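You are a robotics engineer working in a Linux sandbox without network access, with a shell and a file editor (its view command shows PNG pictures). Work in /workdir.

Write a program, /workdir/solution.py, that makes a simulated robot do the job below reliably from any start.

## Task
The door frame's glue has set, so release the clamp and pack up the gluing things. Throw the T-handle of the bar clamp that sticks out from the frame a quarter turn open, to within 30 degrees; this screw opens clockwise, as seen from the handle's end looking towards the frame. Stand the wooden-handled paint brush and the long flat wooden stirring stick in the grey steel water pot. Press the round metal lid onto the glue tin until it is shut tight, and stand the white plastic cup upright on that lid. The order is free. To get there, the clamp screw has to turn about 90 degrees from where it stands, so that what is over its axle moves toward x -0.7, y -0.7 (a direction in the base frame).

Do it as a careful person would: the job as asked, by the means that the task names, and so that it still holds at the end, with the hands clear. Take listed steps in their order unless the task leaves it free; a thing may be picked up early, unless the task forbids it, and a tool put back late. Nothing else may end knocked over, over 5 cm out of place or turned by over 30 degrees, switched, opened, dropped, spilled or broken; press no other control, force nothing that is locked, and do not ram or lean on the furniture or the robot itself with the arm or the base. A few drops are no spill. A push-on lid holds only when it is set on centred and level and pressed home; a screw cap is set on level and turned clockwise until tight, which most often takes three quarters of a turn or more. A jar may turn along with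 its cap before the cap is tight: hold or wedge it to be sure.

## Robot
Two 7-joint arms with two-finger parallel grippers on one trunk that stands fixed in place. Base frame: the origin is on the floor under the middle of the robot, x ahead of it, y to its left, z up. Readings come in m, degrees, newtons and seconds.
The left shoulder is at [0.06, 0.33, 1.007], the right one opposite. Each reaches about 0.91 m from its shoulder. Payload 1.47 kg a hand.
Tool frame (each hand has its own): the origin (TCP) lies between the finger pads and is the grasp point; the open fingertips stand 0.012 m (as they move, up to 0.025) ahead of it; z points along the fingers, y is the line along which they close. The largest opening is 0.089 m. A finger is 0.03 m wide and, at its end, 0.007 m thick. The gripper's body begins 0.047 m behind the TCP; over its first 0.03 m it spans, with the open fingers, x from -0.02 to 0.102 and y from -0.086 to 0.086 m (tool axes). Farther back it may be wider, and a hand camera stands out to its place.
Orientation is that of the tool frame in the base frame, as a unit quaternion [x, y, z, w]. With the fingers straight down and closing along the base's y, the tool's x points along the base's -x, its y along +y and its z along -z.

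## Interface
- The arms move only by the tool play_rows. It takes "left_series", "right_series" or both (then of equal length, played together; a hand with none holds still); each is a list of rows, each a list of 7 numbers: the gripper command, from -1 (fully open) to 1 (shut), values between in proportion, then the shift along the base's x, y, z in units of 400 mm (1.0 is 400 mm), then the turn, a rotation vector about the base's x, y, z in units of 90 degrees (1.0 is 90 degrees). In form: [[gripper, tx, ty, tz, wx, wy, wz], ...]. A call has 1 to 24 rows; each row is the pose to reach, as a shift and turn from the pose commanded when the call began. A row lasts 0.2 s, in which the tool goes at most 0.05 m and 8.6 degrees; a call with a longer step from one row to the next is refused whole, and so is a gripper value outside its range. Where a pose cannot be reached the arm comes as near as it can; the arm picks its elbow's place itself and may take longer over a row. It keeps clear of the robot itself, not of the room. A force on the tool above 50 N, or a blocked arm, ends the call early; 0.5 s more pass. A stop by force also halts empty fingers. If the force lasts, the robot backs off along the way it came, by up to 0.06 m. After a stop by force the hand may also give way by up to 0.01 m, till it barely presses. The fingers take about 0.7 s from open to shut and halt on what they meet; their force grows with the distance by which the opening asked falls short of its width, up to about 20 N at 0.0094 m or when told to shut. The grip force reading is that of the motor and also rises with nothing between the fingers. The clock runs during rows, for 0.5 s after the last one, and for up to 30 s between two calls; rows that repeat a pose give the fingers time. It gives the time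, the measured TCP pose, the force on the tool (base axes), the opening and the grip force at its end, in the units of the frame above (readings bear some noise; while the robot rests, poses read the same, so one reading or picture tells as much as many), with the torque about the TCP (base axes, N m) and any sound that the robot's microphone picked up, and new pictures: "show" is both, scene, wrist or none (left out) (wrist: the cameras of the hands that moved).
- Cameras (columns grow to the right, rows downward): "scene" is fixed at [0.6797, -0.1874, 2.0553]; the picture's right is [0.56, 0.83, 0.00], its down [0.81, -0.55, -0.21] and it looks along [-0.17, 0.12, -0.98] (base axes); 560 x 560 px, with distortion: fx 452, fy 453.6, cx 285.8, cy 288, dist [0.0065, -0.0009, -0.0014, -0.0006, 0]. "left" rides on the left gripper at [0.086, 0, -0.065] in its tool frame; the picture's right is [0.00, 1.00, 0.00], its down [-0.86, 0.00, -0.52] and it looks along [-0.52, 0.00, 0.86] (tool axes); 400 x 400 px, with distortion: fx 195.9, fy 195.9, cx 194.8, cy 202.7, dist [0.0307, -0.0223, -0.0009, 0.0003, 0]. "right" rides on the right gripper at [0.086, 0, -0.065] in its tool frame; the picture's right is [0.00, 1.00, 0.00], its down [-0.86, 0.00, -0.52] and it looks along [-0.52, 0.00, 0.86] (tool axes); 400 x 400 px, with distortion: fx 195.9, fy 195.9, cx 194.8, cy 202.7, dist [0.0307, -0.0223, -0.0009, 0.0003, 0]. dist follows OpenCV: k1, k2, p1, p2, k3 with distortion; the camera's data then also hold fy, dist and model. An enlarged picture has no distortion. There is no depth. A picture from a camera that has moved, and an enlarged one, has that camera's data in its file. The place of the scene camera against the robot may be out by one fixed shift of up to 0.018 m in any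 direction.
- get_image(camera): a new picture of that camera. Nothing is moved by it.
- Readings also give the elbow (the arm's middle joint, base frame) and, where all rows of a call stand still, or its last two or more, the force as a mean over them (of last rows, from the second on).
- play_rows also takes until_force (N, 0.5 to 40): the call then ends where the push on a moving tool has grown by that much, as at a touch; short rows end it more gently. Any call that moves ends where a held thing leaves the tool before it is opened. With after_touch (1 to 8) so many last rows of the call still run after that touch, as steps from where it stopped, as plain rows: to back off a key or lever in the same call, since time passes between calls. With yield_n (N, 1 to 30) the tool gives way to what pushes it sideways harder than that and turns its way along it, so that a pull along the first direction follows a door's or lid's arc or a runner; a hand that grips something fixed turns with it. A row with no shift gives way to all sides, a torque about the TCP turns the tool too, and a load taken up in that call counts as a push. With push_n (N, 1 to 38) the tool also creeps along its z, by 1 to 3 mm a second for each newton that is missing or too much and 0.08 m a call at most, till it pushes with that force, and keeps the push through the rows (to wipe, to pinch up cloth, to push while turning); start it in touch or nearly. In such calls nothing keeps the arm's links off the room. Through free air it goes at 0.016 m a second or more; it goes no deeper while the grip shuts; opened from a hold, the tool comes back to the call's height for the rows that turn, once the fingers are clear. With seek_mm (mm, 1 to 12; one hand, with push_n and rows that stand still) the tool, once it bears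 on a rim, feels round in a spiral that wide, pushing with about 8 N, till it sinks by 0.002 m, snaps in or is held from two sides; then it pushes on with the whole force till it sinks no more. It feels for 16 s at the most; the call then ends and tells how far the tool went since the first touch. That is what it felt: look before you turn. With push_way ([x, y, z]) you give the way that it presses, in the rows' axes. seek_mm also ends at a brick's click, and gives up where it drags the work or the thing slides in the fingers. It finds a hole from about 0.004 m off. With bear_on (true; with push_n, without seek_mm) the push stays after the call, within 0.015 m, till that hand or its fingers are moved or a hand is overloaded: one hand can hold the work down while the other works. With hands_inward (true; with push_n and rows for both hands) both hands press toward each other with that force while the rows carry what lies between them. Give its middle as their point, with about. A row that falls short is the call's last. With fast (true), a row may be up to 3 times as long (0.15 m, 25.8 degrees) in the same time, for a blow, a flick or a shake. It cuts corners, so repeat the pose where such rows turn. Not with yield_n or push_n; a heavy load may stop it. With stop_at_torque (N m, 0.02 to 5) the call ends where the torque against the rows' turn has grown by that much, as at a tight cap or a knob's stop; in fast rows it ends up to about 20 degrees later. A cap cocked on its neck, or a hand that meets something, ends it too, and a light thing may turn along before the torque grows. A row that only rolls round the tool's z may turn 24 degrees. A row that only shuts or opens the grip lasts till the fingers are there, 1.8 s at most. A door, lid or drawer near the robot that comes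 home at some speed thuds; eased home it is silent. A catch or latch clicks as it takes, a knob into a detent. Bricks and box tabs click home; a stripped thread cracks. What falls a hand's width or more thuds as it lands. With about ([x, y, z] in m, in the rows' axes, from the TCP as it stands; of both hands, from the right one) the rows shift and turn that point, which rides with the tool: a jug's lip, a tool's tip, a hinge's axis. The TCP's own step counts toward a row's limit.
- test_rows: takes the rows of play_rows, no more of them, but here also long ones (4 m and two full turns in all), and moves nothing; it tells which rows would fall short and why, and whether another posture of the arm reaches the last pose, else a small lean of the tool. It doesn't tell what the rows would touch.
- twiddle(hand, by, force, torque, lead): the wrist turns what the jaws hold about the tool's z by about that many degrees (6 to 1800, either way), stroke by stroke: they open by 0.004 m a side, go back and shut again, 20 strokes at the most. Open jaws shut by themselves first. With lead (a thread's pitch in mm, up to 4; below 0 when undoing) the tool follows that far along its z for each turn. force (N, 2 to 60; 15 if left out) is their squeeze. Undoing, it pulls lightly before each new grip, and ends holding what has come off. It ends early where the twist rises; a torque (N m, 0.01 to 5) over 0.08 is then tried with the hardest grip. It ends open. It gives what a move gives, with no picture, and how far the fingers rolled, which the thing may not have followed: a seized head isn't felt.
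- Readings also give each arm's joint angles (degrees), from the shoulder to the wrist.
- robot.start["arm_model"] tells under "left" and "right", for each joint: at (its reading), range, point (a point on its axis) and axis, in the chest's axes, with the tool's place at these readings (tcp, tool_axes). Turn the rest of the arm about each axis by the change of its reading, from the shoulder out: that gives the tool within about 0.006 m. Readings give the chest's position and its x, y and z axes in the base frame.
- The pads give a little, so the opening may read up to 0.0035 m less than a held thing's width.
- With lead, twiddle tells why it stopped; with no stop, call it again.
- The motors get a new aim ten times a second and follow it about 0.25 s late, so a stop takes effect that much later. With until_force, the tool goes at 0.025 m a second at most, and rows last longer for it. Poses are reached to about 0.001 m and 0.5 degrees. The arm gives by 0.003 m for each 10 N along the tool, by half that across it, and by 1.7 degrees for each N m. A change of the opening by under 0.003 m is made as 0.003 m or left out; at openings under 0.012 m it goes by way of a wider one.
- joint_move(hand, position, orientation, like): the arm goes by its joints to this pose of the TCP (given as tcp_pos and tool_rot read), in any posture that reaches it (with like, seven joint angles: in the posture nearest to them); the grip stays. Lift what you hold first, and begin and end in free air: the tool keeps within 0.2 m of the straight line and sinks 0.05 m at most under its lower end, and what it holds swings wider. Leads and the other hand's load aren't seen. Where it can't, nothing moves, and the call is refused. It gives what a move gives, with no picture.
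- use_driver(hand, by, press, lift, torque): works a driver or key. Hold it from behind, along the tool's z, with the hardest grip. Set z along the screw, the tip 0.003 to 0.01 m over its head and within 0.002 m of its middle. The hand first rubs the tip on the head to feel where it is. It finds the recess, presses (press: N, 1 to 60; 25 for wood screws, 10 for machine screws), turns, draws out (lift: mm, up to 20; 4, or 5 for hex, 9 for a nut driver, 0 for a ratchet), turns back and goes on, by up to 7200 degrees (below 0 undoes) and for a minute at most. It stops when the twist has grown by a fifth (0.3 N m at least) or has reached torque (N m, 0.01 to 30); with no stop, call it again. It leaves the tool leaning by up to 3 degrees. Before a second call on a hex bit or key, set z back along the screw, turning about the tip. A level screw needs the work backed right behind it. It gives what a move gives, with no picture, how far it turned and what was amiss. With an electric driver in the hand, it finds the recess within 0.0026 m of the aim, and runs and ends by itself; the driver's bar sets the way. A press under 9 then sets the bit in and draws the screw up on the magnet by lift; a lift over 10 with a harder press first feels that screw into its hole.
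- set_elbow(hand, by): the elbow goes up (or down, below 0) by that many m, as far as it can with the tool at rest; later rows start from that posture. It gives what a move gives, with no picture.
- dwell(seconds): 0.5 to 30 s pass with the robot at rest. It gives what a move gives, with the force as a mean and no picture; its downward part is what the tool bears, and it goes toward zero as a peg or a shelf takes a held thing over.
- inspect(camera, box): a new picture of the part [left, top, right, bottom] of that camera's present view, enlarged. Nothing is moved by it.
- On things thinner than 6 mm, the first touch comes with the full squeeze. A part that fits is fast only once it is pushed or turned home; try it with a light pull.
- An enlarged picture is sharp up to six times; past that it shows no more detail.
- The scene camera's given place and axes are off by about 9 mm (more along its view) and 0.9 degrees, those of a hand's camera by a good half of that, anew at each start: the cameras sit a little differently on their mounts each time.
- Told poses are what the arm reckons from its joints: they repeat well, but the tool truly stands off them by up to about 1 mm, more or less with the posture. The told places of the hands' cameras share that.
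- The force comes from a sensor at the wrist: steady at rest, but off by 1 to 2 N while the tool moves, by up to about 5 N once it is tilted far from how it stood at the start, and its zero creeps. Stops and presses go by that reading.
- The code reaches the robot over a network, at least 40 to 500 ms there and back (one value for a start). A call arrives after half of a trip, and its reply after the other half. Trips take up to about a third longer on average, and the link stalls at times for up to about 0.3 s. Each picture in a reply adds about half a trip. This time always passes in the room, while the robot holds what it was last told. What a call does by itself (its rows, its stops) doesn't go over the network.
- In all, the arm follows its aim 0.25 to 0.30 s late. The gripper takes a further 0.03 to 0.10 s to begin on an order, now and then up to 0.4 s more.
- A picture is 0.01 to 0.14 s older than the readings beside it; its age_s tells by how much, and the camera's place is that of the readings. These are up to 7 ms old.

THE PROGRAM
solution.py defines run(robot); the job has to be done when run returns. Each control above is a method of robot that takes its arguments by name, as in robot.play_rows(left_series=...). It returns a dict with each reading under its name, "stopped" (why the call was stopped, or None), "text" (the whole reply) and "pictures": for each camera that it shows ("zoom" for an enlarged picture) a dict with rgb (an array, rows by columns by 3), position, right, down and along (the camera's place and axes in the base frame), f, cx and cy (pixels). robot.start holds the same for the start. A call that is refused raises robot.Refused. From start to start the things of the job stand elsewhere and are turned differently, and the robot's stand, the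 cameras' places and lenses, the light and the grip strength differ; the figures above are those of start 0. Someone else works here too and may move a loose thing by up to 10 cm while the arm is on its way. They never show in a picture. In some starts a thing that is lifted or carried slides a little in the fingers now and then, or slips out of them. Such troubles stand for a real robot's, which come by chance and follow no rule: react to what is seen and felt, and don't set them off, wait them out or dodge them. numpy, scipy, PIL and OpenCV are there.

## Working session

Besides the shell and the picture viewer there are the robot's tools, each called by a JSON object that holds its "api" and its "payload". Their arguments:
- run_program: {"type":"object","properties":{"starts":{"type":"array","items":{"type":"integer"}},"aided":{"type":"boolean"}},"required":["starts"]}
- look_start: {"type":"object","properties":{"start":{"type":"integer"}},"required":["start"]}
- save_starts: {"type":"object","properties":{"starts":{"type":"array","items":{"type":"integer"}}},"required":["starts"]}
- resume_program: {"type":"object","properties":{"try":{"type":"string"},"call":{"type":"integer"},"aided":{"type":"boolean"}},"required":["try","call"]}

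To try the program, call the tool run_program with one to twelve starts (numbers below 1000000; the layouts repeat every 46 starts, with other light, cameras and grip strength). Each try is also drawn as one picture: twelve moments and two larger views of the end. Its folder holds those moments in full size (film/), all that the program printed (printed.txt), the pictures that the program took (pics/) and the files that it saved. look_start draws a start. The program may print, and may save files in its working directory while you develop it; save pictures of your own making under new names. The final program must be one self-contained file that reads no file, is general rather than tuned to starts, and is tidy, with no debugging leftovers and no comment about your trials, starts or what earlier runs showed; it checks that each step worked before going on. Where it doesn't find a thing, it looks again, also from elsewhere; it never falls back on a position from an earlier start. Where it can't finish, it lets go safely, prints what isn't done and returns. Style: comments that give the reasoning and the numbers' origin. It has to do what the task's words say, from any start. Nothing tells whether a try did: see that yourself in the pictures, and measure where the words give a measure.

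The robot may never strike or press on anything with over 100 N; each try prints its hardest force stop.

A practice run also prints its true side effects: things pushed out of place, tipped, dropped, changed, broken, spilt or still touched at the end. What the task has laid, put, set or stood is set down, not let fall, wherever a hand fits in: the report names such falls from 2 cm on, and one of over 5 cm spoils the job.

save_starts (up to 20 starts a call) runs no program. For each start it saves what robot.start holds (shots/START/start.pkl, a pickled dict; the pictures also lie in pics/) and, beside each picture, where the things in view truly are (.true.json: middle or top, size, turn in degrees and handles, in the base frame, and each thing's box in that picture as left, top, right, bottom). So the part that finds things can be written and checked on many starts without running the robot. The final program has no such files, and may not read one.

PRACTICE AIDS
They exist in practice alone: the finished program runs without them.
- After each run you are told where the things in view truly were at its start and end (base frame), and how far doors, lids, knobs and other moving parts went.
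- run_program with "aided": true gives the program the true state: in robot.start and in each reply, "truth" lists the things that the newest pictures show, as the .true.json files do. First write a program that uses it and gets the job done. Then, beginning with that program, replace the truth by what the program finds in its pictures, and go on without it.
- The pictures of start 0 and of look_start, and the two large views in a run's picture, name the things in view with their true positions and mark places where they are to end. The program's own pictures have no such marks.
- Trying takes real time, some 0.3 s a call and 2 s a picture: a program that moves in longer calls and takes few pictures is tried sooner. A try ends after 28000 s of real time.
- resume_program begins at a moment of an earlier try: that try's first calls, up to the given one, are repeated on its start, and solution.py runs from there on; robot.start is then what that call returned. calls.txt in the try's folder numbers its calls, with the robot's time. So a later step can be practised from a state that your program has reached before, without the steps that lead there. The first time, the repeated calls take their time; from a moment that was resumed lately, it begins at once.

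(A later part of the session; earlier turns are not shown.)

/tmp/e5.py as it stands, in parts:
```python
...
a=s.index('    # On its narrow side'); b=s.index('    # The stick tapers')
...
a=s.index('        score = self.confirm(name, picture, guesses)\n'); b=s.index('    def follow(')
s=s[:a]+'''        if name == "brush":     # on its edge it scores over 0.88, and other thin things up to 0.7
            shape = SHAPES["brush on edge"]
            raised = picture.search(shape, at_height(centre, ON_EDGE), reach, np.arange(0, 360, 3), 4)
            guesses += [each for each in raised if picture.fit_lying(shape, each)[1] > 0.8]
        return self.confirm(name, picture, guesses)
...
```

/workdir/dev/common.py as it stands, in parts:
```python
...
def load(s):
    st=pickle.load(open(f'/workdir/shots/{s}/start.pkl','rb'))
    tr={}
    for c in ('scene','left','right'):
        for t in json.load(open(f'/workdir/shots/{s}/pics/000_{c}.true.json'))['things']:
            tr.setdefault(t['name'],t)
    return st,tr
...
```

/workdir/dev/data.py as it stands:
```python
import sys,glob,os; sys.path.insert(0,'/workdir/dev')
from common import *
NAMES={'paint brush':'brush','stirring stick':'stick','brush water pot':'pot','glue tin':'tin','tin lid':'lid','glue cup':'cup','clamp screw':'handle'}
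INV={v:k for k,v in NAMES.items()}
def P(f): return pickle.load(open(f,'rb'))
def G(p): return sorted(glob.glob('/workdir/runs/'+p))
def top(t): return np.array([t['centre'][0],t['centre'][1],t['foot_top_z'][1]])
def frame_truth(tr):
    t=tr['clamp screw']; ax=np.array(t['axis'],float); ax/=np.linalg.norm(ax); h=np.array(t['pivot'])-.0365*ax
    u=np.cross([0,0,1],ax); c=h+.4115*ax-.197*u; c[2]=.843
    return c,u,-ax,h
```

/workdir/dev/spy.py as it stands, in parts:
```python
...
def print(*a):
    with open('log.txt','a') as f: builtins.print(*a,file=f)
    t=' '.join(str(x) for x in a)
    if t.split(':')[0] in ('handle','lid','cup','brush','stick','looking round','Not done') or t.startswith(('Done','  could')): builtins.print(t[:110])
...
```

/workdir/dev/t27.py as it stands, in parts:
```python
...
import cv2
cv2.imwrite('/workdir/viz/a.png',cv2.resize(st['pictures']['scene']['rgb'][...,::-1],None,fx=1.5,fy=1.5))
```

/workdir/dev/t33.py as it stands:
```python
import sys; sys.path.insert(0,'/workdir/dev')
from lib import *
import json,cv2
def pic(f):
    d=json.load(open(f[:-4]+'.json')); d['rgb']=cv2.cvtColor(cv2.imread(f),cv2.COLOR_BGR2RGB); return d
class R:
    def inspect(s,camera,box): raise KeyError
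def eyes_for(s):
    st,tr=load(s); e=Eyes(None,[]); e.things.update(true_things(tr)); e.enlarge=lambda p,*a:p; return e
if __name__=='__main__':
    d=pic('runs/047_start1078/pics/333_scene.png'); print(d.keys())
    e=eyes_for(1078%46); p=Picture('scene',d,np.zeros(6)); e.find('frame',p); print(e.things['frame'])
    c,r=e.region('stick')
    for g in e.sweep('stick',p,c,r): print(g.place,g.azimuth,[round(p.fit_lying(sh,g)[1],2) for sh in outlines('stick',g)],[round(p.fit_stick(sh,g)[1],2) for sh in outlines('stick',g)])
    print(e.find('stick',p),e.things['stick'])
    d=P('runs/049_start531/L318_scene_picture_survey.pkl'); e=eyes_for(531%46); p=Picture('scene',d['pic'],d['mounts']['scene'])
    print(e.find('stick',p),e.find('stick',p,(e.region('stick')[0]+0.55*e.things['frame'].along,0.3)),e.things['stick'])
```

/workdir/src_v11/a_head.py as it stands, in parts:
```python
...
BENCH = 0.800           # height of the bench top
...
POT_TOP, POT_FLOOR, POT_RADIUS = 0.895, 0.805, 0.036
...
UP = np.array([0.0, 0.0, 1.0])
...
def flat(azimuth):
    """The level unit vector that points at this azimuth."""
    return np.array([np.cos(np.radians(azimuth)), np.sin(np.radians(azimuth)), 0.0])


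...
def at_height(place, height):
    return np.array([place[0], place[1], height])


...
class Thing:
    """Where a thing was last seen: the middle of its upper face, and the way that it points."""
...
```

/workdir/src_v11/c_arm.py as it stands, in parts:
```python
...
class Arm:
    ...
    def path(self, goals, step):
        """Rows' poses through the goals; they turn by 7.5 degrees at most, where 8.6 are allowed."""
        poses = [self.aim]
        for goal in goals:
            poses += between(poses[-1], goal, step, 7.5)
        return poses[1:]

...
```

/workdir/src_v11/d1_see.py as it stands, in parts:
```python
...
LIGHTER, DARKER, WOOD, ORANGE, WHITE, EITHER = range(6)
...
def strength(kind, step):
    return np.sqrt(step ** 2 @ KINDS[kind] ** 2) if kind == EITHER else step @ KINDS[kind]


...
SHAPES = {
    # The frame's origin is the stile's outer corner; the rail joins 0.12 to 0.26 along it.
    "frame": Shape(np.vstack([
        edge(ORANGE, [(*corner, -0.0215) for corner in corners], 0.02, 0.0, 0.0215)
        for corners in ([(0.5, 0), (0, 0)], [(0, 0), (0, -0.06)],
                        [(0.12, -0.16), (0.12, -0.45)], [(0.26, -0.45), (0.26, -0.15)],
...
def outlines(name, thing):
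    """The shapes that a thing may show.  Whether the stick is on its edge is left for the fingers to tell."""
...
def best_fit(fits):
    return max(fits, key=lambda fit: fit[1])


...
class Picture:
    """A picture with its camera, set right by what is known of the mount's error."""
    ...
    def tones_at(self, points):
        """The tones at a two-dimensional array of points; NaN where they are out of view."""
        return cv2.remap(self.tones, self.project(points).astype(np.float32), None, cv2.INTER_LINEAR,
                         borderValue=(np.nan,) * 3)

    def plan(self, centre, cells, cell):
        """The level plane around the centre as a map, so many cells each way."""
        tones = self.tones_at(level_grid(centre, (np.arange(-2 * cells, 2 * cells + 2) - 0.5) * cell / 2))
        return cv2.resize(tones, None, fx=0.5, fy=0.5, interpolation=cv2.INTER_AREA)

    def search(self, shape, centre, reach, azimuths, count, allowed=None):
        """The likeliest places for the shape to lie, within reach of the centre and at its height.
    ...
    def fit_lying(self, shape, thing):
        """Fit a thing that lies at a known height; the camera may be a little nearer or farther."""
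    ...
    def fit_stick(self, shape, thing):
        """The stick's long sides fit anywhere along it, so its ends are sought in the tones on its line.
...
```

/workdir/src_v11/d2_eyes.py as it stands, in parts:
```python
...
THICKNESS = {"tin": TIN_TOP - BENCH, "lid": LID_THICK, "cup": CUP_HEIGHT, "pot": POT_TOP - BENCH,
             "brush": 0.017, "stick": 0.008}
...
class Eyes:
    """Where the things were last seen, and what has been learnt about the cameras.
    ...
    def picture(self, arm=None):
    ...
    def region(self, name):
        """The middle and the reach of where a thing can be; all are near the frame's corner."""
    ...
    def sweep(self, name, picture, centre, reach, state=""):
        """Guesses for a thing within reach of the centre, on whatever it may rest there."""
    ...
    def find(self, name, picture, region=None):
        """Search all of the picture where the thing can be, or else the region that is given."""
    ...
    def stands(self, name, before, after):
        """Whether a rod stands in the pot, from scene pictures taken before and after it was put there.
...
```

{"api": "resume_program", "payload": {"try": "055_start1123", "call": 139, "aided": true}}

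```text
start 1123: the program ran to its end; ended at 188 s after 14 calls; force stops 0; side effects: glue tin/cap is still touched; picture: runs/056_start1123/film.png
truly, at the start (base frame, m): clamp screw middle [0.495, 0.322, 0.824], turned to -0.0 degrees (shut -5400.0, open 1980.0); paint brush middle [0.682, -0.556, 0.808], turned -152.0 degrees; brush water pot middle [0.514, -0.472, 0.847], turned 157.0 degrees; glue tin middle [0.455, -0.221, 0.869], turned 117.0 degrees; stirring stick middle [0.774, -0.333, 0.804], turned 121.0 degrees; glue cup middle [0.909, -0.299, 0.838], turned -174.0 degrees; tin lid middle [0.665, -0.085, 0.847], turned 45.0 degrees; tape measure middle [0.354, -0.396, 0.833], turned 85.0 degrees; red pencil middle [0.463, -0.58, 0.803], turned 115.0 degrees
truly, at the end (base frame, m): clamp screw middle [0.496, 0.321, 0.824], turned to 90.4 degrees (shut -5400.0, open 1980.0); paint brush middle [0.682, -0.556, 0.808], turned -152.0 degrees; brush water pot middle [0.514, -0.472, 0.847], turned 157.0 degrees; glue tin middle [0.455, -0.221, 0.869], turned 117.0 degrees; stirring stick middle [0.774, -0.333, 0.804], turned 121.0 degrees; glue cup middle [0.909, -0.299, 0.838], turned -174.0 degrees; tin lid middle [0.455, -0.222, 0.936], turned 43.0 degrees; tape measure middle [0.354, -0.396, 0.833], turned 85.0 degrees; red pencil middle [0.463, -0.58, 0.803], turned 115.0 degrees
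truly, parts that move: clamp screw turns from -5400 (shut) to 1980 (open) degrees: -0 at the start, -0 to 90.4 on the way, 90.4 at the end; clamp jaw slides from -60 (shut) to 22 (open) mm: -0 at the start, -0 to 1 on the way, 1 at the end
[ 0.4521 -0.2183  0.9655] [0.1, -0.4, 0.5] 0.0196 ["right joints allow a turn about the tool's z of: [350.0, -50.0]", 'heard: snap', 'stopped in row 5 (right hand): the force on the tool changed by as much as was asked; the commanded pose now lies on the']
[ 0.4521 -0.2183  0.9655] [0.1, -0.4, 0.5] 0.0196 ["right joints allow a turn about the tool's z of: [350.0, -50.0]", 'heard: snap', 'stopped in row 5 (right hand): the force on the tool changed by as much as was asked; the commanded pose now lies on the']
[ 0.4521 -0.2183  0.9654] [-1.1, -0.8, 3.7] 0.0196 ["right joints allow a turn about the tool's z of: [350.0, -50.0]"]
[ 0.4521 -0.2182  0.9652] [-1.6, -2.4, 8.4] 0.0199 ["right joints allow a turn about the tool's z of: [350.0, -50.0]"]
[ 0.4521 -0.2183  0.9652] [-2.1, -1.3, 11.4] 0.0199 ["right joints allow a turn about the tool's z of: [350.0, -50.0]"]
[ 0.4521 -0.2183  0.9651] [-3.2, -0.5, 16.0] 0.0199 ["right joints allow a turn about the tool's z of: [350.0, -50.0]"]
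[ 0.4521 -0.2182  0.9651] [-2.9, -1.7, 19.1] 0.0199 ["right joints allow a turn about the tool's z of: [350.0, -50.0]"]
[ 0.4519 -0.2184  0.965 ] [-4.0, -1.0, 24.0] 0.0204 ["right joints allow a turn about the tool's z of: [350.0, -50.0]"]
[ 0.4518 -0.2188  0.9647] [-2.8, -1.1, 26.9] 0.0207 ["right joints allow a turn about the tool's z of: [350.0, -50.0]"]
[ 0.4509 -0.2192  0.9647] [-2.0, -2.2, 29.8] 0.0176 ["right joints allow a turn about the tool's z of: [350.0, -50.0]"]
[ 0.451  -0.2191  0.9647] [-3.7, -2.6, 34.6] 0.0176 ["right joints allow a turn about the tool's z of: [350.0, -50.0]"]
[ 0.4507 -0.2194  0.9646] [-2.8, -3.0, 37.1] 0.0179 ["right joints allow a turn about the tool's z of: [350.0, -50.0]"]
[ 0.4506 -0.2196  0.9645] [-3.8, -2.1, 41.5] 0.0185 ["right joints allow a turn about the tool's z of: [350.0, -50.0]"]
[ 0.4506 -0.2201  0.9644] [-2.3, -1.7, 43.7] 0.0193 ["right joints allow a turn about the tool's z of: [350.0, -50.0]"]
[ 0.4504 -0.2203  0.9643] [-3.6, -0.9, 48.3] 0.0196 ["right joints allow a turn about the tool's z of: [350.0, -50.0]"]
False
{'name': 'glue tin', 'centre': [0.455, -0.221, 0.869], 'size': [0.116, 0.116, 0.138], 'yaw': 117.0, 'tilt': 0, 'foot_top_z': [0.8, 0.938]}
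{'name': 'tin lid', 'centre': [0.455, -0.222, 0.936], 'size': [0.11, 0.11, 0.007], 'yaw': 43.0, 'tilt': 0, 'foot_top_z': [0.933, 0.94]}
```

```bash
cd /workdir; python3 dev/build.py; cmp solution.py solution_v11.py && echo restored; grep -h -o "heard: [a-z ,]*" runs/*/log.txt | sort | uniq -c; for f in runs/*/log.txt; do n=$(grep -c "heard: snap" $f); echo $n; done | sort | uniq -c; grep -n "stands" runs/*/log.txt | awk '{print $3,$4,$5}' | sort | uniq -c; cat src/d1_see.py | sed -n 1,330p
```

```text
restored
    144 heard: snap
     59 heard: thud
      4 heard: thud, thud
      9 0
    144 1
      1 brush False 0.09
    241 brush True 
      1 brush True 0.95
    117 brush True 1.0
    168 brush True(na) False
      9 brush True(na) True
      1 stick False 0.48
     95 stick True 
      1 stick True 0.95
      2 stick True 0.99
     58 stick True 1.0
    122 stick True(na) False
     35 stick True(na) True


# ------------------------------------------------------------------- finding shapes in pictures

# Pictures are read as three logarithmic tones: lightness, red over green, and green over blue.
# Steps in these do not change with a camera's brightness or colour cast.  Each kind of edge is
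# the weights that make a clear step from outside to inside count 1; EITHER ignores the sign.
LIGHTER, DARKER, WOOD, ORANGE, WHITE, EITHER = range(6)
KINDS = np.array([[5, 0, 0], [-5, 0, 0], [2, 5, 4], [0, 10, 1], [2, -8, 0], [4, 10, 8]], np.float32)


def strength(kind, step):
    return np.sqrt(step ** 2 @ KINDS[kind] ** 2) if kind == EITHER else step @ KINDS[kind]


def edge(kind, corners, spacing, radius=0.0, half_height=0.0):
    """Pieces of an edge through the corners (x, y, z), which has the inside on its left.

    A rounded edge is given by its axis and radius, an upright side by its middle and half height.
    Each row holds a piece's place, direction, kind, radius and half height.
    """
    corners = np.array(corners, float)
    run = np.concatenate([[0.0], np.cumsum(np.linalg.norm(np.diff(corners, axis=0), axis=1))])
    cuts = np.linspace(0.0, run[-1], max(round(run[-1] / spacing), 1) + 1)
    ends = np.column_stack([np.interp(cuts, run, column) for column in corners.T])
    return np.hstack([(ends[1:] + ends[:-1]) / 2, unit(np.diff(ends, axis=0)),
                      np.tile([kind, radius, half_height], (len(ends) - 1, 1))])


def ring(kind, radius, count=48):
    return edge(kind, [radius * flat(azimuth) for azimuth in range(0, 361, 2)], 2 * np.pi * radius / count)


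def mirrored(*edges):
    """The edges together with their mirror images in the thing's long axis."""
    half = np.vstack(edges)
    return np.vstack([half, half * [1, -1, 1, -1, 1, -1, 1, 1, 1]])


def lying_cup():
    """The cup's sides along x, and the discs of its base and its rim, which are 0.03 and 0.039 in radius."""
    def short(x, y, way):
        return (np.array([x, y, 0.0]) + np.outer([-0.001, 0.001], way)) @ turn([0, CUP_SLOPE, 0])
    sides = [edge(WHITE, short(x, 0, [-1, 0, 0]), 1, 0.0354 + 0.12 * x) for x in np.linspace(-0.032, 0.032, 10)]
    discs = [edge(WHITE, short(0.038 * end, share * radius, [0, end, 0]), 1, 0.0, radius * np.sqrt(1 - share ** 2))
             for end, radius in ((-1, 0.03), (1, 0.039)) for share in np.linspace(0.1, 0.8, 5)]
    return mirrored(*sides, *discs)


@dataclass
class Shape:
    """A thing's outline in its own frame, as pieces of edges."""
    pieces: np.ndarray
    cell: float             # of the grid on which it is searched for
    symmetry: float         # it looks the same after a turn by this angle; 0 for a round thing
    sure: float             # a fit in which this share of the outline is seen is the thing
    shade: tuple = ()       # a kind of step, an inner and an outer circle (radius, height), and its limits there
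    shown: float = 0.6      # with less than this share in view, the hidden rest counts against it
    slope: float = 0.0      # its upright sides lean back by this angle

    @property
    def kinds(self):
        return self.pieces[:, 6].astype(int)

    @property
    def extent(self):
        return np.hypot(self.pieces[:, 0], self.pieces[:, 1]).max() + self.pieces[:, 7].max()

    def of_kind(self, kind):
        """The same outline against another ground, where all of its edges are of this kind."""
        return replace(self, pieces=np.where(np.arange(9) == 6, kind, self.pieces))

    def seen_from(self, eye):
        """The points of the outline as it appears from there, and their outward normals."""
        points, tangents, (radius, half_height) = self.pieces[:, :3], self.pieces[:, 3:6], self.pieces[:, 7:].T
        normals, up = np.cross(tangents, eye - points), turn([0, -self.slope, 0]) @ UP
        radius = radius * (1 + 0.5 * radius ** 2 / np.sum(normals ** 2, 1))     # from close by it looks thicker
        normals = unit(normals)
        return points + radius[:, None] * normals + np.outer(half_height * np.sign(normals @ up), up), normals


# The outlines' sizes are read off rectified, enlarged pictures of the things.
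SHAPES = {
    # The frame's origin is the stile's outer corner; the rail joins 0.12 to 0.26 along it.
    "frame": Shape(np.vstack([
        edge(ORANGE, [(*corner, -0.0215) for corner in corners], 0.02, 0.0, 0.0215)
        for corners in ([(0.5, 0), (0, 0)], [(0, 0), (0, -0.06)],
                        [(0.12, -0.16), (0.12, -0.45)], [(0.26, -0.45), (0.26, -0.15)],
                        [(0.28, -STILE_WIDTH), (0.5, -STILE_WIDTH)])]), 0.008, 360, 0.4),
    # The handle's origin is its hub: cross bar, its end, hub, the hub's two faces, screw.
    "handle": Shape(mirrored(
        edge(EITHER, [(0, 0.016, 0), (0, 0.073, 0)], 0.005, BAR_RADIUS),
        edge(EITHER, [(0, 0.073, 0), (0, 0.016, 0)], 0.005, BAR_RADIUS),
        edge(EITHER, [(0.004, BAR_HALF, 0), (-0.004, BAR_HALF, 0)], 0.002, 0.0, 0.004),
        edge(EITHER, [(0.018, 0, 0), (0.009, 0, 0)], 0.004, 0.011),
        edge(EITHER, [(-0.009, 0, 0), (-0.018, 0, 0)], 0.004, 0.011),
        edge(EITHER, [(-0.018, 0.007, 0), (-0.018, 0, 0)], 0.003, 0.0, 0.009),
        edge(EITHER, [(0.068, 0, 0), (0.024, 0, 0)], 0.008, 0.0055)), 0.0025, 360, 0.6),
    # Round things differ in the size of their rims, and in how light they are inside.
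    "lid": Shape(np.vstack([ring(EITHER, LID_RADIUS), ring(DARKER, 0.045)]), 0.002, 0, 0.55,
                 (LIGHTER, (0.03, 0), (0.05, 0), -2.0, 2.5)),
    "tin": Shape(np.vstack([ring(DARKER, 0.048), ring(LIGHTER, 0.0595, 24)]), 0.002, 0, 0.55,
                 (DARKER, (0.035, 0), (0.05, 0), 1.5, np.inf)),
    "cup": Shape(np.vstack([ring(DARKER, 0.0373), ring(LIGHTER, 0.039)]), 0.002, 0, 0.52,
                 (LIGHTER, (0.036, 0), (0.065, 0), -0.25, np.inf)),
    "pot": Shape(ring(DARKER, 0.0347), 0.0015, 0, 0.7, (DARKER, (0.028, 0), (0.055, 0), -0.5, np.inf)),
    # Wooden blocks have much the same outline as a fallen cup, but stand out by 1.3 at most, and it by 1.9.
    "fallen cup": Shape(lying_cup(), 0.003, 360, 0.7, (WHITE, (0.015, 0.03), (0.085, 0), 1.5, np.inf), 0.7, CUP_SLOPE),
    "upturned cup": Shape(ring(LIGHTER, 0.0316), 0.002, 0, 0.7, (WHITE, (0.015, 0), (0.085, 0), 1.5, np.inf)),
    # The brush: handle, the ferrule's two ends and its side, bristles.
    "brush": Shape(mirrored(
        edge(WOOD, [(x, y, -0.0085) for x, y in (
            (0.015, 0.0185), (0.003, 0.0168), (-0.012, 0.0113), (-0.022, 0.0066), (-0.032, 0.0045), (-0.042, 0.005),
            (-0.057, 0.0073), (-0.08, 0.0098), (-0.094, 0.009), (-0.105, 0.0055), (-0.109, 0.0))], 0.006, 0.006),
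        edge(ORANGE, [(0.015, 0, -0.001), (0.015, 0.02, -0.001)], 0.006),
        edge(DARKER, [(0.052, 0.022, -0.001), (0.052, 0, -0.001)], 0.006),
        edge(EITHER, [(0.052, 0.0195, -0.0085), (0.016, 0.0195, -0.0085)], 0.009, 0.006),
        edge(DARKER, [(0.106, 0.0215, -0.0085), (0.056, 0.021, -0.0085)], 0.01, 0.005)), 0.003, 360, 0.55),
    # On its narrow side the brush slopes by 6 degrees, to rest on its handle's end: bristles, handle
    # from the shoulder back, and the ferrule's two ends on top, which tell it from the stick.
    "fallen brush": Shape(mirrored(
        edge(DARKER, [(x, 0, 0.108 * x - 0.026) for x in (0.104, 0.056)], 0.006, 0.008, 0.02),
        *(edge(WOOD, [(x, 0, 0.108 * x - 0.026) for x in ends], 0.009, 0.0065, half_height) for ends, half_height in (
            ((0.012, 0.0), 0.015), ((0.0, -0.018), 0.009), ((-0.018, -0.06), 0.005), ((-0.06, -0.096), 0.009))),
        edge(ORANGE, [(0.015, 0, -0.0005), (0.015, 0.005, -0.0005)], 0.001),
        edge(DARKER, [(0.051, 0.005, 0.0035), (0.051, 0, 0.0035)], 0.001)), 0.003, 360, 0.6),
    # The stick tapers to a point.  Its sides may be lit or in shade, so their upper half is counted.
    "stick": Shape(mirrored(
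        edge(WOOD, [(0.149, 0.001, -0.002), (0.144, 0.005, -0.002), (0.112, 0.0092, -0.002)], 0.005, 0.0, 0.002),
        edge(WOOD, [(0.112, 0.0092, -0.002), (-0.147, 0.0104, -0.002)], 0.009, 0.0, 0.002),
        edge(WOOD, [(-0.15, 0.006, -0.002), (-0.15, 0, -0.002)], 0.002, 0.0, 0.002)), 0.003, 180, 0.7),
    # On its edge it rises above its origin, which stays where its face would be.
    "fallen stick": Shape(mirrored(
        edge(WOOD, [(0.147, 0.004, 0.0025), (0.12, 0.004, 0.0025)], 0.009, 0.0, 0.006),
        edge(WOOD, [(0.12, 0.004, 0.0025), (-0.147, 0.004, 0.0025)], 0.009, 0.0, 0.0095)), 0.003, 180, 0.7)}


def outlines(name, thing):
    """The shapes that a thing may show.  Whether the stick is on its edge is left for the fingers to tell."""
    if name != "stick":
        return [SHAPES[f"{thing.state} {name}".strip()]]
    shapes = [SHAPES["stick"], SHAPES["fallen stick"]]
    # On the frame it stands out by being paler.  So do the frame's own edges, which score up to 0.7.
    return [replace(shape.of_kind(WHITE), sure=0.8) for shape in shapes] if thing.place[2] > FRAME else shapes


def best_fit(fits):
    return max(fits, key=lambda fit: fit[1])


def twist(amounts):
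    """The pose that is a shift (m) and a turn (radians) away."""
    return pose(amounts[:3], Rotation.from_rotvec(amounts[3:]).as_matrix())


def onto(eye, point, height):
    """Where the line of sight through the point is at this height."""
    return eye + (point - eye) * (height - eye[..., 2:]) / (point - eye)[..., 2:]


def level_grid(centre, offsets):
    """Points on a level square around the centre: x grows with the columns, y with the rows."""
    return centre + np.stack(np.meshgrid(offsets, offsets, 0.0), -1)[:, :, 0]


class Picture:
    """A picture with its camera, set right by what is known of the mount's error."""

    def __init__(self, camera, data, mount, balls=NO_LOAD):
        self.camera, self.balls = camera, balls
        self.told = pose(data["position"], np.column_stack([data["right"], data["down"], data["along"]]))
        self.set_right(mount)
        self.focus = np.array([data["f"], data.get("fy", data["f"])])
        self.middle = np.array([data["cx"], data["cy"]])
        self.distortion, self.size = data.get("dist", np.zeros(5)), len(data["rgb"])
        # The 10 keep the grain of dark parts from passing for colour.
        red, green, blue = np.log(data["rgb"].astype(np.float32) + 10).transpose(2, 0, 1)
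        self.tones = np.dstack([(red + green + blue) / 3, red - green, green - blue])
        # What the robot's own parts (balls in the base frame) hide is unknown.
        pixels = np.stack(np.meshgrid(*[np.arange(self.size)] * 2), -1)
        rays = unit(np.dstack([(pixels - self.middle) / self.focus, np.ones(pixels.shape[:2])]))
        for centre, radius in zip((balls[:, :3] - self.eye) @ self.pose[:3, :3], balls[:, 3]):
            if np.linalg.norm(centre) > 1.5 * radius:
                self.tones[rays @ centre > np.sqrt(centre @ centre - radius ** 2)] = np.nan

    def set_right(self, mount):
        self.pose = self.told @ twist(mount)
        self.eye = self.pose[:3, 3]

    def project(self, points):
        local = (points - self.eye) @ self.pose[:3, :3]
        x, y = np.moveaxis(local[..., :2] / np.maximum(local[..., 2:], 1e-3), -1, 0).clip(-1.6, 1.6)
        (k1, k2, p1, p2, k3), square = self.distortion, x * x + y * y
        grow = 1 + square * (k1 + square * (k2 + square * k3))
        bent = np.stack([x * grow + 2 * p1 * x * y + p2 * (square + 2 * x * x),
                         y * grow + 2 * p2 * x * y + p1 * (square + 2 * y * y)], -1)
        return bent * self.focus + self.middle

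    def pixel_at(self, point):
        """The size of a pixel there."""
        return max((point - self.eye) @ self.pose[:3, 2], 0.05) / self.focus[0]

    def tones_at(self, points):
        """The tones at a two-dimensional array of points; NaN where they are out of view."""
        return cv2.remap(self.tones, self.project(points).astype(np.float32), None, cv2.INTER_LINEAR,
                         borderValue=(np.nan,) * 3)

    def plan(self, centre, cells, cell):
        """The level plane around the centre as a map, so many cells each way."""
        tones = self.tones_at(level_grid(centre, (np.arange(-2 * cells, 2 * cells + 2) - 0.5) * cell / 2))
        return cv2.resize(tones, None, fx=0.5, fy=0.5, interpolation=cv2.INTER_AREA)

    def search(self, shape, centre, reach, azimuths, count, allowed=None):
        """The likeliest places for the shape to lie, within reach of the centre and at its height.

        allowed(places) tells where it can be at all.  Of equal places the more central one wins.
        """
        cells, margin = int(reach / shape.cell), int(shape.extent / shape.cell) + 2
        plan = self.plan(centre, cells + margin, shape.cell)
        slope_y, slope_x = (2 * slope for slope in np.gradient(plan, axis=(0, 1)))

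        @lru_cache(None)
        def edges(kind, azimuth):
            """How much each cell looks like an edge that faces that way; one out of view is a third."""
            cos, sin, _ = flat(azimuth).astype(np.float32)
            clear = (strength(kind, -slope_x * cos - slope_y * sin)
                     - 0.7 * np.abs(strength(kind, slope_x * sin - slope_y * cos))).clip(0, 1)
            clear = np.nan_to_num(clear, nan=0.3).astype(np.float32)
            return (clear + cv2.dilate(clear, np.ones((3, 3)))) / 2

        size = 2 * cells + 1
        scores = np.zeros((len(azimuths), size, size), np.float32)
        for score, azimuth in zip(scores, azimuths):
            axes = turn(azimuth * UP)
            points, normals = (each @ axes.T for each in shape.seen_from((self.eye - centre) @ axes))
            indices = np.round(onto(self.eye - centre, points, 0.0) / shape.cell).astype(int) + margin
            for kind, (x, y, _), normal in zip(shape.kinds, indices, normals):
                x, y = np.clip([x, y], 0, 2 * margin)
                score += edges(kind, 15 * round(bearing(normal) / 15))[y:y + size, x:x + size]
        places, found = level_grid(centre, np.arange(-cells, cells + 1) * shape.cell), []
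        best = scores.max(0) * (1 - 0.1 * np.linalg.norm(places - centre, axis=-1))
        if allowed:
            best *= allowed(places)
        while len(found) < count and best.max() > 0:
            y, x = np.unravel_index(best.argmax(), best.shape)
            found.append(Thing(places[y, x], azimuths[scores[:, y, x].argmax()]))
            cv2.circle(best, (int(x), int(y)), int(0.3 * margin) + 1, 0, -1)
        return found

    def fit(self, shape, guess, freedom, reach):
        """Move the shape from the guess onto the picture's edges, which are sought within reach.

        Each row of freedom is a likely error of the guess, as a twist in the shape's frame.
        Returns the pose, and the share of the outline that is seen there.
        """
        amounts, pixel = np.zeros(len(freedom)), max(self.pixel_at(guess[:3, 3]), 0.0005)
        fine = max(pixel, 0.0008)       # the outlines are no truer than this
        for reach in (max(reach, 3 * fine), 3 * fine):
            placed = guess @ twist(amounts @ freedom)
            points, normals = shape.seen_from(apply(np.linalg.inv(placed), self.eye[None])[0])
            offsets = np.arange(-int(4 * reach / pixel) - 4, int(4 * reach / pixel) + 5) * pixel / 4
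            lines = points[:, None] + offsets[:, None] * normals[:, None]
            tones = np.mean([self.tones_at(apply(placed, lines + aside * fine * shape.pieces[:, None, 3:6]))
                             for aside in (-2, -1, 0, 1, 2)], 0)
            steps = np.array([strength(kind, line[:-8] - line[8:]) for kind, line in zip(shape.kinds, tones)])
            known = np.isfinite(steps)
            steps, offsets = np.nan_to_num(steps), offsets[4:-4]
            # The logarithm would shift an edge toward its dark side, so it is undone to place it.
            plain = steps * np.nan_to_num(np.exp((tones[:, :-8, 0] + tones[:, 8:, 0]) / 2))
            peaks = steps.clip(0, 1) * (plain >= cv2.dilate(plain, np.ones((1, 9))))
            peaks[:, [0, -1]] = 0
            # Each piece is drawn to the peaks in a window that narrows as the pieces come to agree.
            rates, before = np.hstack([normals, np.cross(points, normals)]) @ freedom.T, amounts
            for window in np.geomspace(reach / 2, 0.7 * fine, 12):
                misses = offsets - (rates @ (amounts - before))[:, None]
                pulls = peaks ** 2 * np.exp(-0.5 * (misses / window) ** 2)
                trust = 1 / (pulls.sum(1) + 0.2) / window ** 2
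                amounts = amounts + np.linalg.solve(
                    rates.T * (trust * pulls.sum(1)) @ rates + np.eye(len(amounts)),
                    rates.T @ (trust * (pulls * misses).sum(1)) - amounts)
        seen = (peaks * np.exp(-0.5 * (misses / fine) ** 4)).max(1)
        in_view = (known | (np.abs(misses) > fine)).all(1)
        return guess @ twist(amounts @ freedom), seen[in_view].sum() / max(in_view.sum(), shape.shown * len(seen))

    def fit_lying(self, shape, thing):
        """Fit a thing that lies at a known height; the camera may be a little nearer or farther."""
        sight = (thing.place - self.eye) @ thing.pose[:3, :3]
        freedom = np.diag([0.01, 0.01, 0.0, 0.0, 0.0, 0.05 * bool(shape.symmetry)])
        freedom[2, :3] = 0.003 * unit(sight) + 0.015 * sight
        placed, score = self.fit(shape, thing.pose, freedom, 2.5 * shape.cell)
        if shape.shade:
            kind, *circles, low, high = shape.shade
            circles = [[radius * flat(azimuth) + height * UP for azimuth in range(0, 360, 10)]
                       for radius, height in circles]
            steps = strength(kind, np.subtract(*self.tones_at(apply(placed, np.array(circles)))))
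            score *= np.isfinite(steps).any() and low < np.nanmedian(steps) < high
        azimuth = thing.azimuth + wrap(bearing(placed[:3, 0]) - thing.azimuth)
        return replace(thing, place=onto(self.eye, placed[:3, 3], thing.place[2]), azimuth=azimuth), score

    def fit_stick(self, shape, thing):
        """The stick's long sides fit anywhere along it, so its ends are sought in the tones on its line.

        Something light beside it can mislead this, so the guess competes.  Either end may be the pointed one.
        """
        thing, runs = self.fit_lying(shape, thing)[0], np.arange(-0.3, 0.3, 0.002)
        line = thing.place + np.outer(runs, thing.along)
        left, middle, right = self.tones_at(np.array([line + aside * thing.across for aside in (0.02, 0.0, -0.02)]))
        # It has to stand out from both sides; from one alone, the bench does so beside a gap between boards.
        wood = np.minimum(strength(shape.kinds[0], middle - left), strength(shape.kinds[0], middle - right))
        wood = np.nan_to_num(wood.clip(0, 1) - 0.5)
        covered = np.convolve(wood, np.ones(round(shape.extent / 0.001)), "same")
        place = line[np.argmax(covered - 20 * np.abs(runs))]        # with both ends hidden it stays put
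        return best_fit(self.fit_lying(shape, Thing(middle, thing.azimuth + flip))
                        for middle, flip in product((place, thing.place), (0, 180)))
```

```bash
cd /workdir; cat dev/lib.py; cat > dev/t40.py <<'EOF'
# corpus of (before, after) survey pictures from the spy runs
import sys; sys.path.insert(0,'/workdir/dev')
from lib import *
import glob,pickle,re
NM={'brush':'paint brush','stick':'stirring stick'}
out=[]
for d in sorted(glob.glob('runs/*/')):
    fs=sorted(glob.glob(d+'L*_scene_picture_survey.pkl'),key=lambda f:int(re.search(r'/L(\d+)_',f).group(1)))
    if len(fs)<3: continue
    ds=[pickle.load(open(f,'rb')) for f in fs]
    for name,k in NM.items():
        last=None
        for f,x in zip(fs,ds):
            if k not in x['all'] or 'brush water pot' not in x['all'] or 'frame' not in x['things']: continue
            c=np.array(x['all'][k]['centre']); p=np.array(x['all']['brush water pot']['centre'])
            inpot=c[2]>0.885 and np.hypot(*(c-p)[:2])<0.07
            if last is not None and (inpot or np.linalg.norm(c-last[1])>0.03):
                out.append((name,bool(inpot),last[0],f))
            if not inpot: last=(f,c)
pickle.dump(out,open('/tmp/stands.pkl','wb'))
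import collections; print(collections.Counter((a,b) for a,b,_,_ in out))
EOF
python3 dev/t40.py
```

```text
import sys,time; sys.path.insert(0,'/workdir/dev')
from data import *
exec(''.join(open(f'/workdir/src/{n}.py').read() for n in ('a_head','b_plan','c_arm','d1_see','d2_eyes')))
np.set_printoptions(suppress=True,precision=3,linewidth=170)
def true_things(tr):
    out={}
    for k,t in tr.items():
        n=NAMES.get(k)
        if n=='handle':
            c,u,v,h=frame_truth(tr); out['handle']=Thing(at_height(h,AXLE),bearing(-v)); out['frame']=Thing(c,bearing(u))
        elif n: out[n]=Thing(top(t),t['yaw'] if n in('brush','stick') else 0.0)
    return out
def hand_balls(tool,width):
    b=np.vstack([finger_balls(width),HAND_BALLS[:6]]); return np.column_stack([apply(tool,b[:,:3]),b[:,3]])
def pic_of(d):
    b=hand_balls(d['tool'],d['width']) if d.get('tool') is not None and d['cam']!='scene' else NO_LOAD
    return Picture(d['cam'],d['pic'],np.zeros(6),b)
Counter({('brush', True): 360, ('stick', True): 155, ('stick', False): 89, ('brush', False): 85})
```

```bash
cd /workdir; cat > dev/t41.py <<'EOF'
import sys; sys.path.insert(0,'/workdir/dev')
from lib import *
import pickle
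from multiprocessing import Pool
NM={'brush':'paint brush','stick':'stirring stick'}
def signs_of(e,name,before,after,potplace):
    length=2*SHAPES[name].extent
    styles=np.array(list(product(range(0,360,4),range(3,31,3))))
    outward=np.array([flat(a) for a in styles[:,0]])[:,None]; lean=np.radians(styles[:,1])[:,None,None]
    bench=np.nanmedian(after.plan(e.region('pot')[0],20,0.01),(0,1))
    def S(runs,aside=0.0):
        pts=potplace+0.026*outward+runs[:,None]*(np.sin(lean)*outward+np.cos(lean)*UP)+aside*np.cross(UP,outward)
        t=after.tones_at(pts)
        return np.nan_to_num(np.minimum(strength(WOOD,t-bench),strength(EITHER,t-before.tones_at(pts)))).clip(0,1).mean(1)
    top=length-THICKNESS['pot']
    old=S(top-np.linspace(0.02,0.08,9)); whole=S(np.linspace(0.0,top-0.02,12)); beyond=S(top+np.linspace(0.04,0.1,7))
    return old.max(),whole.max(),(whole-beyond).max(),(old-beyond).max(),np.minimum(old,whole).max()
def one(a):
    name,inpot,fb,fa=a; b,x=pickle.load(open(fb,'rb')),pickle.load(open(fa,'rb'))
    e=Eyes(None,[]); e.things.update({k:Thing(np.array(p),az) for k,(p,az) in x['things'].items()})
    if 'pot' not in e.things: return []
    B,A=Picture('scene',b['pic'],b['mounts']['scene']),Picture('scene',x['pic'],x['mounts']['scene'])
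    if inpot: return [(name,'pos',fa,signs_of(e,name,B,A,e.things['pot'].place))]
    t=x['all'][NM[name]]; c=np.array(t['centre']); rng=np.random.default_rng(1); out=[(name,'neg',fa,signs_of(e,name,B,A,e.things['pot'].place))]
    H=SHAPES[name].extent
    while len(out)<25:
        u,v=rng.uniform(-H-.1,H+.1),rng.uniform(-.12,.12)
        if np.hypot(max(abs(u)-H,0),v)<0.045: continue
        out.append((name,'hyp',fa,signs_of(e,name,B,A,at_height(c+u*flat(t['yaw'])+v*flat(t['yaw']+90),POT_TOP))))
    return out
if __name__=='__main__':
    with Pool(8) as p: R=sum(p.map(one,pickle.load(open('/tmp/stands.pkl','rb'))),[])
    pickle.dump(R,open('/tmp/standsR.pkl','wb'))
    for name in NM:
        for kind in('pos','neg','hyp'):
            v=np.array([r[3] for r in R if r[:2]==(name,kind)])
            print(name,kind,len(v)); print(np.percentile(v,[0,1,2,5,10,50] if kind=='pos' else [50,75,90,95,99,100],axis=0).T)
EOF
nproc; time python3 dev/t41.py
```

```text
2
brush pos 360
[[0.089 1.    1.    1.    1.    1.   ]
 [0.163 0.777 0.815 0.833 0.893 1.   ]
 [0.163 0.74  0.758 0.802 0.868 1.   ]
 [0.089 0.932 0.945 0.963 0.978 1.   ]
 [0.053 0.755 0.815 0.833 0.893 1.   ]]
brush neg 85
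[[0.088 0.167 0.455 0.726 0.95  1.   ]
 [0.054 0.119 0.263 0.412 0.594 0.647]
 [0.037 0.081 0.239 0.386 0.594 0.647]
 [0.071 0.122 0.43  0.646 0.892 1.   ]
 [0.054 0.118 0.263 0.412 0.594 0.647]]
brush hyp 2040
[[0.244 0.772 1.    1.    1.    1.   ]
 [0.194 0.468 0.702 0.844 1.    1.   ]
 [0.165 0.417 0.647 0.8   1.    1.   ]
 [0.199 0.728 0.979 1.    1.    1.   ]
 [0.192 0.466 0.696 0.836 1.    1.   ]]
stick pos 155
[[0.88  0.955 0.981 0.993 1.    1.   ]
 [0.477 0.531 0.547 0.613 0.707 1.   ]
 [0.406 0.485 0.502 0.553 0.664 0.971]
 [0.801 0.883 0.902 0.923 0.934 0.993]
 [0.477 0.531 0.547 0.613 0.702 1.   ]]
stick neg 89
[[0.335 1.    1.    1.    1.    1.   ]
 [0.23  0.416 0.992 1.    1.    1.   ]
 [0.205 0.416 0.948 0.996 1.    1.   ]
 [0.313 0.972 1.    1.    1.    1.   ]
 [0.215 0.416 0.99  1.    1.    1.   ]]
stick hyp 2136
[[0.58  0.912 1.    1.    1.    1.   ]
 [0.257 0.362 0.455 0.516 0.781 1.   ]
 [0.231 0.334 0.429 0.49  0.689 1.   ]
 [0.549 0.858 0.996 1.    1.    1.   ]
 [0.256 0.36  0.453 0.513 0.775 1.   ]]
real	0m31.424s
user	0m54.538s
sys	0m7.169s
```

```bash
cd /workdir; cat > dev/t42.py <<'EOF'
import sys; sys.path.insert(0,'/workdir/dev')
from t33 import *
from t41 import signs_of
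A=Picture('scene',pic('runs/055_start1120/pics/396_scene.png'),np.zeros(6)); B=Picture('scene',pic('runs/055_start1120/pics/337_scene.png'),np.zeros(6))
e=eyes_for(1120%46); e.find('frame',A); print(e.things['frame'], e.things['pot']); print(e.find('pot',Picture('scene',pic('runs/055_start1120/pics/009_scene.png'),np.zeros(6))),e.things['pot'])
print(signs_of(e,'stick',B,A,e.things['pot'].place))
c,r=e.region('stick')
for g in e.sweep('stick',A,c,r): print(g.place,g.azimuth,[round(A.fit_lying(sh,g)[1],2) for sh in outlines('stick',g)],[round(A.fit_stick(sh,g)[1],2) for sh in outlines('stick',g)])
shape=SHAPES['fallen stick']
for g in A.search(shape, at_height(c, BENCH+.008), r, np.arange(0,180,3), 4): print('edge',g.place,g.azimuth,round(A.fit_lying(shape,g)[1],2),A.fit_stick(shape,g))
print(e.find('stick',A),e.things['stick'])
im=cv2.imread('runs/055_start1120/pics/396_scene.png')[380:560,200:420]; cv2.imwrite('viz/a.png',cv2.resize(im,None,fx=4,fy=4,interpolation=cv2.INTER_CUBIC))
EOF
python3 dev/t42.py
```

```text
Thing(place=array([ 0.606, -0.049,  0.843]), azimuth=np.float64(45.01362721194329), state='') Thing(place=array([ 0.463, -0.484,  0.895]), azimuth=0.0, state='')
0.8774299905349038 Thing(place=array([ 0.467, -0.471,  0.895]), azimuth=np.float64(0.0), state='')
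(np.float32(0.9950402), np.float32(0.8846984), np.float32(0.64451706), np.float32(0.8675568), np.float32(0.8661614))
[ 0.469 -0.532  0.808] 0 [np.float64(0.52), np.float64(0.94)] [np.float64(0.52), np.float64(0.95)]
[ 0.517 -0.535  0.808] 177 [np.float64(0.36), np.float64(0.81)] [np.float64(0.42), np.float64(0.95)]
[ 0.415 -0.532  0.808] 0 [np.float64(0.35), np.float64(0.78)] [np.float64(0.41), np.float64(0.95)]
[ 0.568 -0.538  0.808] 177 [np.float64(0.3), np.float64(0.64)] [np.float64(0.42), np.float64(0.94)]
[ 0.935 -0.201  0.851] 135 [np.float64(0.54), np.float64(0.5)] [np.float64(0.53), np.float64(0.5)]
[ 1.082 -0.156  0.851] 135 [np.float64(0.49), np.float64(0.53)] [np.float64(0.52), np.float64(0.53)]
edge [ 0.47  -0.531  0.808] 0 0.94 (Thing(place=array([ 0.474, -0.533,  0.808]), azimuth=np.float64(-1.571740534171056), state=''), np.float64(0.9453439779713088))
edge [ 0.422 -0.531  0.808] 0 0.81 (Thing(place=array([ 0.474, -0.533,  0.808]), azimuth=np.float64(178.43088390024118), state=''), np.float64(0.9446082422526847))
edge [ 0.515 -0.534  0.808] 0 0.81 (Thing(place=array([ 0.475, -0.533,  0.808]), azimuth=np.float64(-1.5958169539108553), state=''), np.float64(0.9419525878590004))
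edge [ 0.563 -0.534  0.808] 0 0.66 (Thing(place=array([ 0.475, -0.533,  0.808]), azimuth=np.float64(-1.5850525465817213), state=''), np.float64(0.9427871005242846))
0.9431293617280625 Thing(place=array([ 0.474, -0.533,  0.808]), azimuth=np.float64(-1.5554238631008843), state='')
```

View /workdir/viz/a.png

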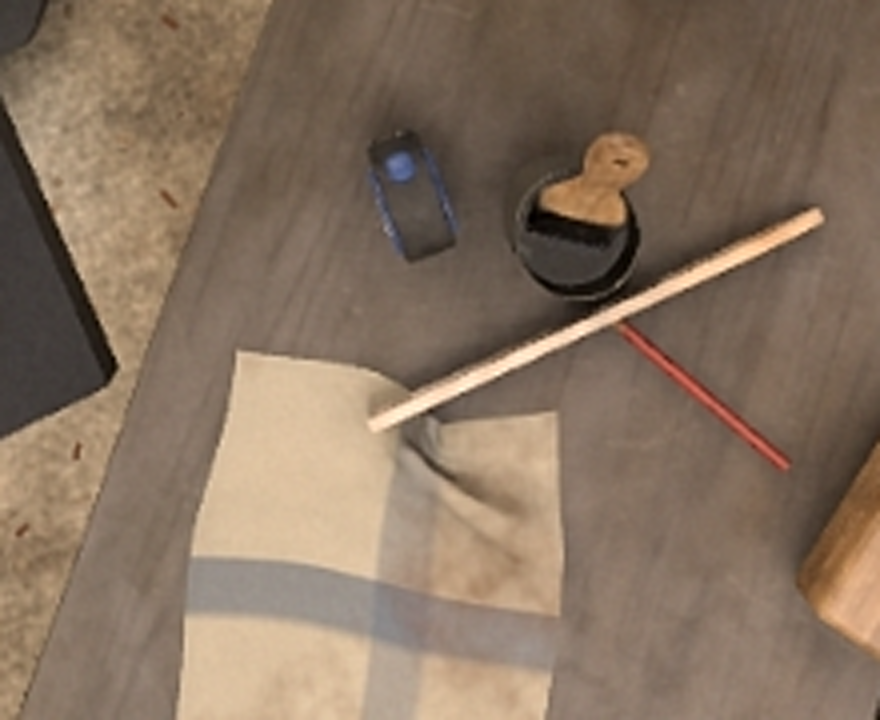

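```bash
cd /workdir; cat > dev/t43.py <<'EOF'
import sys; sys.path.insert(0,'/workdir/dev')
from lib import *
import pickle
from multiprocessing import Pool
def one(a):
    name,inpot,fb,fa=a; x=pickle.load(open(fa,'rb'))
    e=Eyes(None,[]); e.things.update({k:Thing(np.array(p),az) for k,(p,az) in x['things'].items()}); e.enlarge=lambda p,*a:p
    if 'pot' not in e.things: return None
    A=Picture('scene',x['pic'],x['mounts']['scene'])
    top=[0]
    def confirm(name,picture,guesses):
        fit=Picture.fit_stick if name=='stick' else Picture.fit_lying
        fits=[best_fit(picture.fit_lying(s,g) for s in outlines(name,g)) for g in guesses]
        for th,sc in sorted(fits,key=lambda e:-e[1])[:3]:
            th,sc=best_fit(fit(picture,s,th) for s in outlines(name,th)); m=sc-outlines(name,th)[0].sure
            if len(top)==1 or m>top[0]: top[:]=[m,sc,th]
        return 0
    e.confirm=confirm; t=time.time()
    e.find(name,A,(at_height(e.things['pot'].place,BENCH),0.25))
    return name,fa,top,time.time()-t
if __name__=='__main__':
    L=[a for a in pickle.load(open('/tmp/stands.pkl','rb')) if a[1]]
    with Pool(2) as p: R=[r for r in p.map(one,L) if r]
    for name in('brush','stick'):
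        r=sorted([x for x in R if x[0]==name],key=lambda x:-x[2][0]); print(name,len(r),np.mean([x[3] for x in r]))
        for x in r[:8]: print('  ',x[1],x[2])
EOF
export OMP_NUM_THREADS=1; time timeout 570 python3 dev/t43.py
```

```text
brush 360 0.4095809148417579
   runs/019_start66/L241_scene_picture_survey.pkl [np.float64(0.288754290837268), np.float64(0.838754290837268), Thing(place=array([ 0.412, -0.369,  0.817]), azimuth=np.float64(93.96699432141702), state='')]
   runs/020_start109/L242_scene_picture_survey.pkl [np.float64(0.25863895078888444), np.float64(0.8086389507888845), Thing(place=array([ 0.498, -0.486,  0.817]), azimuth=np.float64(88.07083141004298), state='')]
   runs/023_start169/L242_scene_picture_survey.pkl [np.float64(0.21393199763898485), np.float64(0.7639319976389849), Thing(place=array([ 0.448, -0.44 ,  0.817]), azimuth=np.float64(89.20088224409744), state='')]
   runs/020_start109/L312_scene_picture_survey.pkl [np.float64(0.19642753589335316), np.float64(0.7464275358933532), Thing(place=array([ 0.499, -0.485,  0.817]), azimuth=np.float64(89.63693383760628), state='')]
   runs/024_start191/L232_scene_picture_survey.pkl [np.float64(0.19546654109612216), np.float64(0.7454665410961222), Thing(place=array([ 0.524, -0.561,  0.817]), azimuth=np.float64(107.85905522758827), state='')]
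   runs/019_start66/L280_scene_picture_survey.pkl [np.float64(0.194537250215303), np.float64(0.744537250215303), Thing(place=array([ 0.411, -0.371,  0.817]), azimuth=np.float64(94.22707737217803), state='')]
   runs/028_start336/L612_scene_picture_survey.pkl [np.float64(0.18265120571444016), np.float64(0.7326512057144402), Thing(place=array([ 0.472, -0.409,  0.817]), azimuth=np.float64(90.0966294309253), state='')]
   runs/028_start336/L348_scene_picture_survey.pkl [np.float64(0.1804342161106649), np.float64(0.730434216110665), Thing(place=array([ 0.472, -0.408,  0.817]), azimuth=np.float64(90.21811441052131), state='')]
stick 155 0.43208110255579796
   runs/024_start189/L296_scene_picture_survey.pkl [np.float64(0.11230497739242695), np.float64(0.8123049773924269), Thing(place=array([ 0.598, -0.521,  0.808]), azimuth=np.float64(246.8482600305547), state='')]
   runs/024_start189/L288_scene_picture_survey.pkl [np.float64(0.11214314542290682), np.float64(0.8121431454229068), Thing(place=array([ 0.598, -0.521,  0.808]), azimuth=np.float64(246.85250144754448), state='')]
   runs/024_start189/L284_scene_picture_survey.pkl [np.float64(0.11090177836244597), np.float64(0.8109017783624459), Thing(place=array([ 0.598, -0.521,  0.808]), azimuth=np.float64(246.86350104576653), state='')]
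   runs/024_start189/L300_scene_picture_survey.pkl [np.float64(0.10596117692496154), np.float64(0.8059611769249615), Thing(place=array([ 0.597, -0.522,  0.808]), azimuth=np.float64(246.88980330863382), state='')]
   runs/024_start189/L292_scene_picture_survey.pkl [np.float64(0.0974331526215787), np.float64(0.7974331526215787), Thing(place=array([ 0.598, -0.522,  0.808]), azimuth=np.float64(246.8402867680877), state='')]
   runs/023_start170/L284_scene_picture_survey.pkl [np.float64(0.09357125437437874), np.float64(0.7935712543743787), Thing(place=array([ 0.444, -0.609,  0.808]), azimuth=np.float64(74.77376754823655), state='')]
   runs/019_start68/L263_scene_picture_survey.pkl [np.float64(0.08474424500811129), np.float64(0.7847442450081112), Thing(place=array([ 0.526, -0.674,  0.808]), azimuth=np.float64(114.96399441598066), state='')]
   runs/048_start480/L325_scene_picture_survey.pkl [np.float64(0.06338535180855309), np.float64(0.763385351808553), Thing(place=array([ 0.49 , -0.641,  0.808]), azimuth=np.float64(114.68598269707726), state='')]
real	1m51.748s
user	3m36.140s
sys	0m4.105s
```

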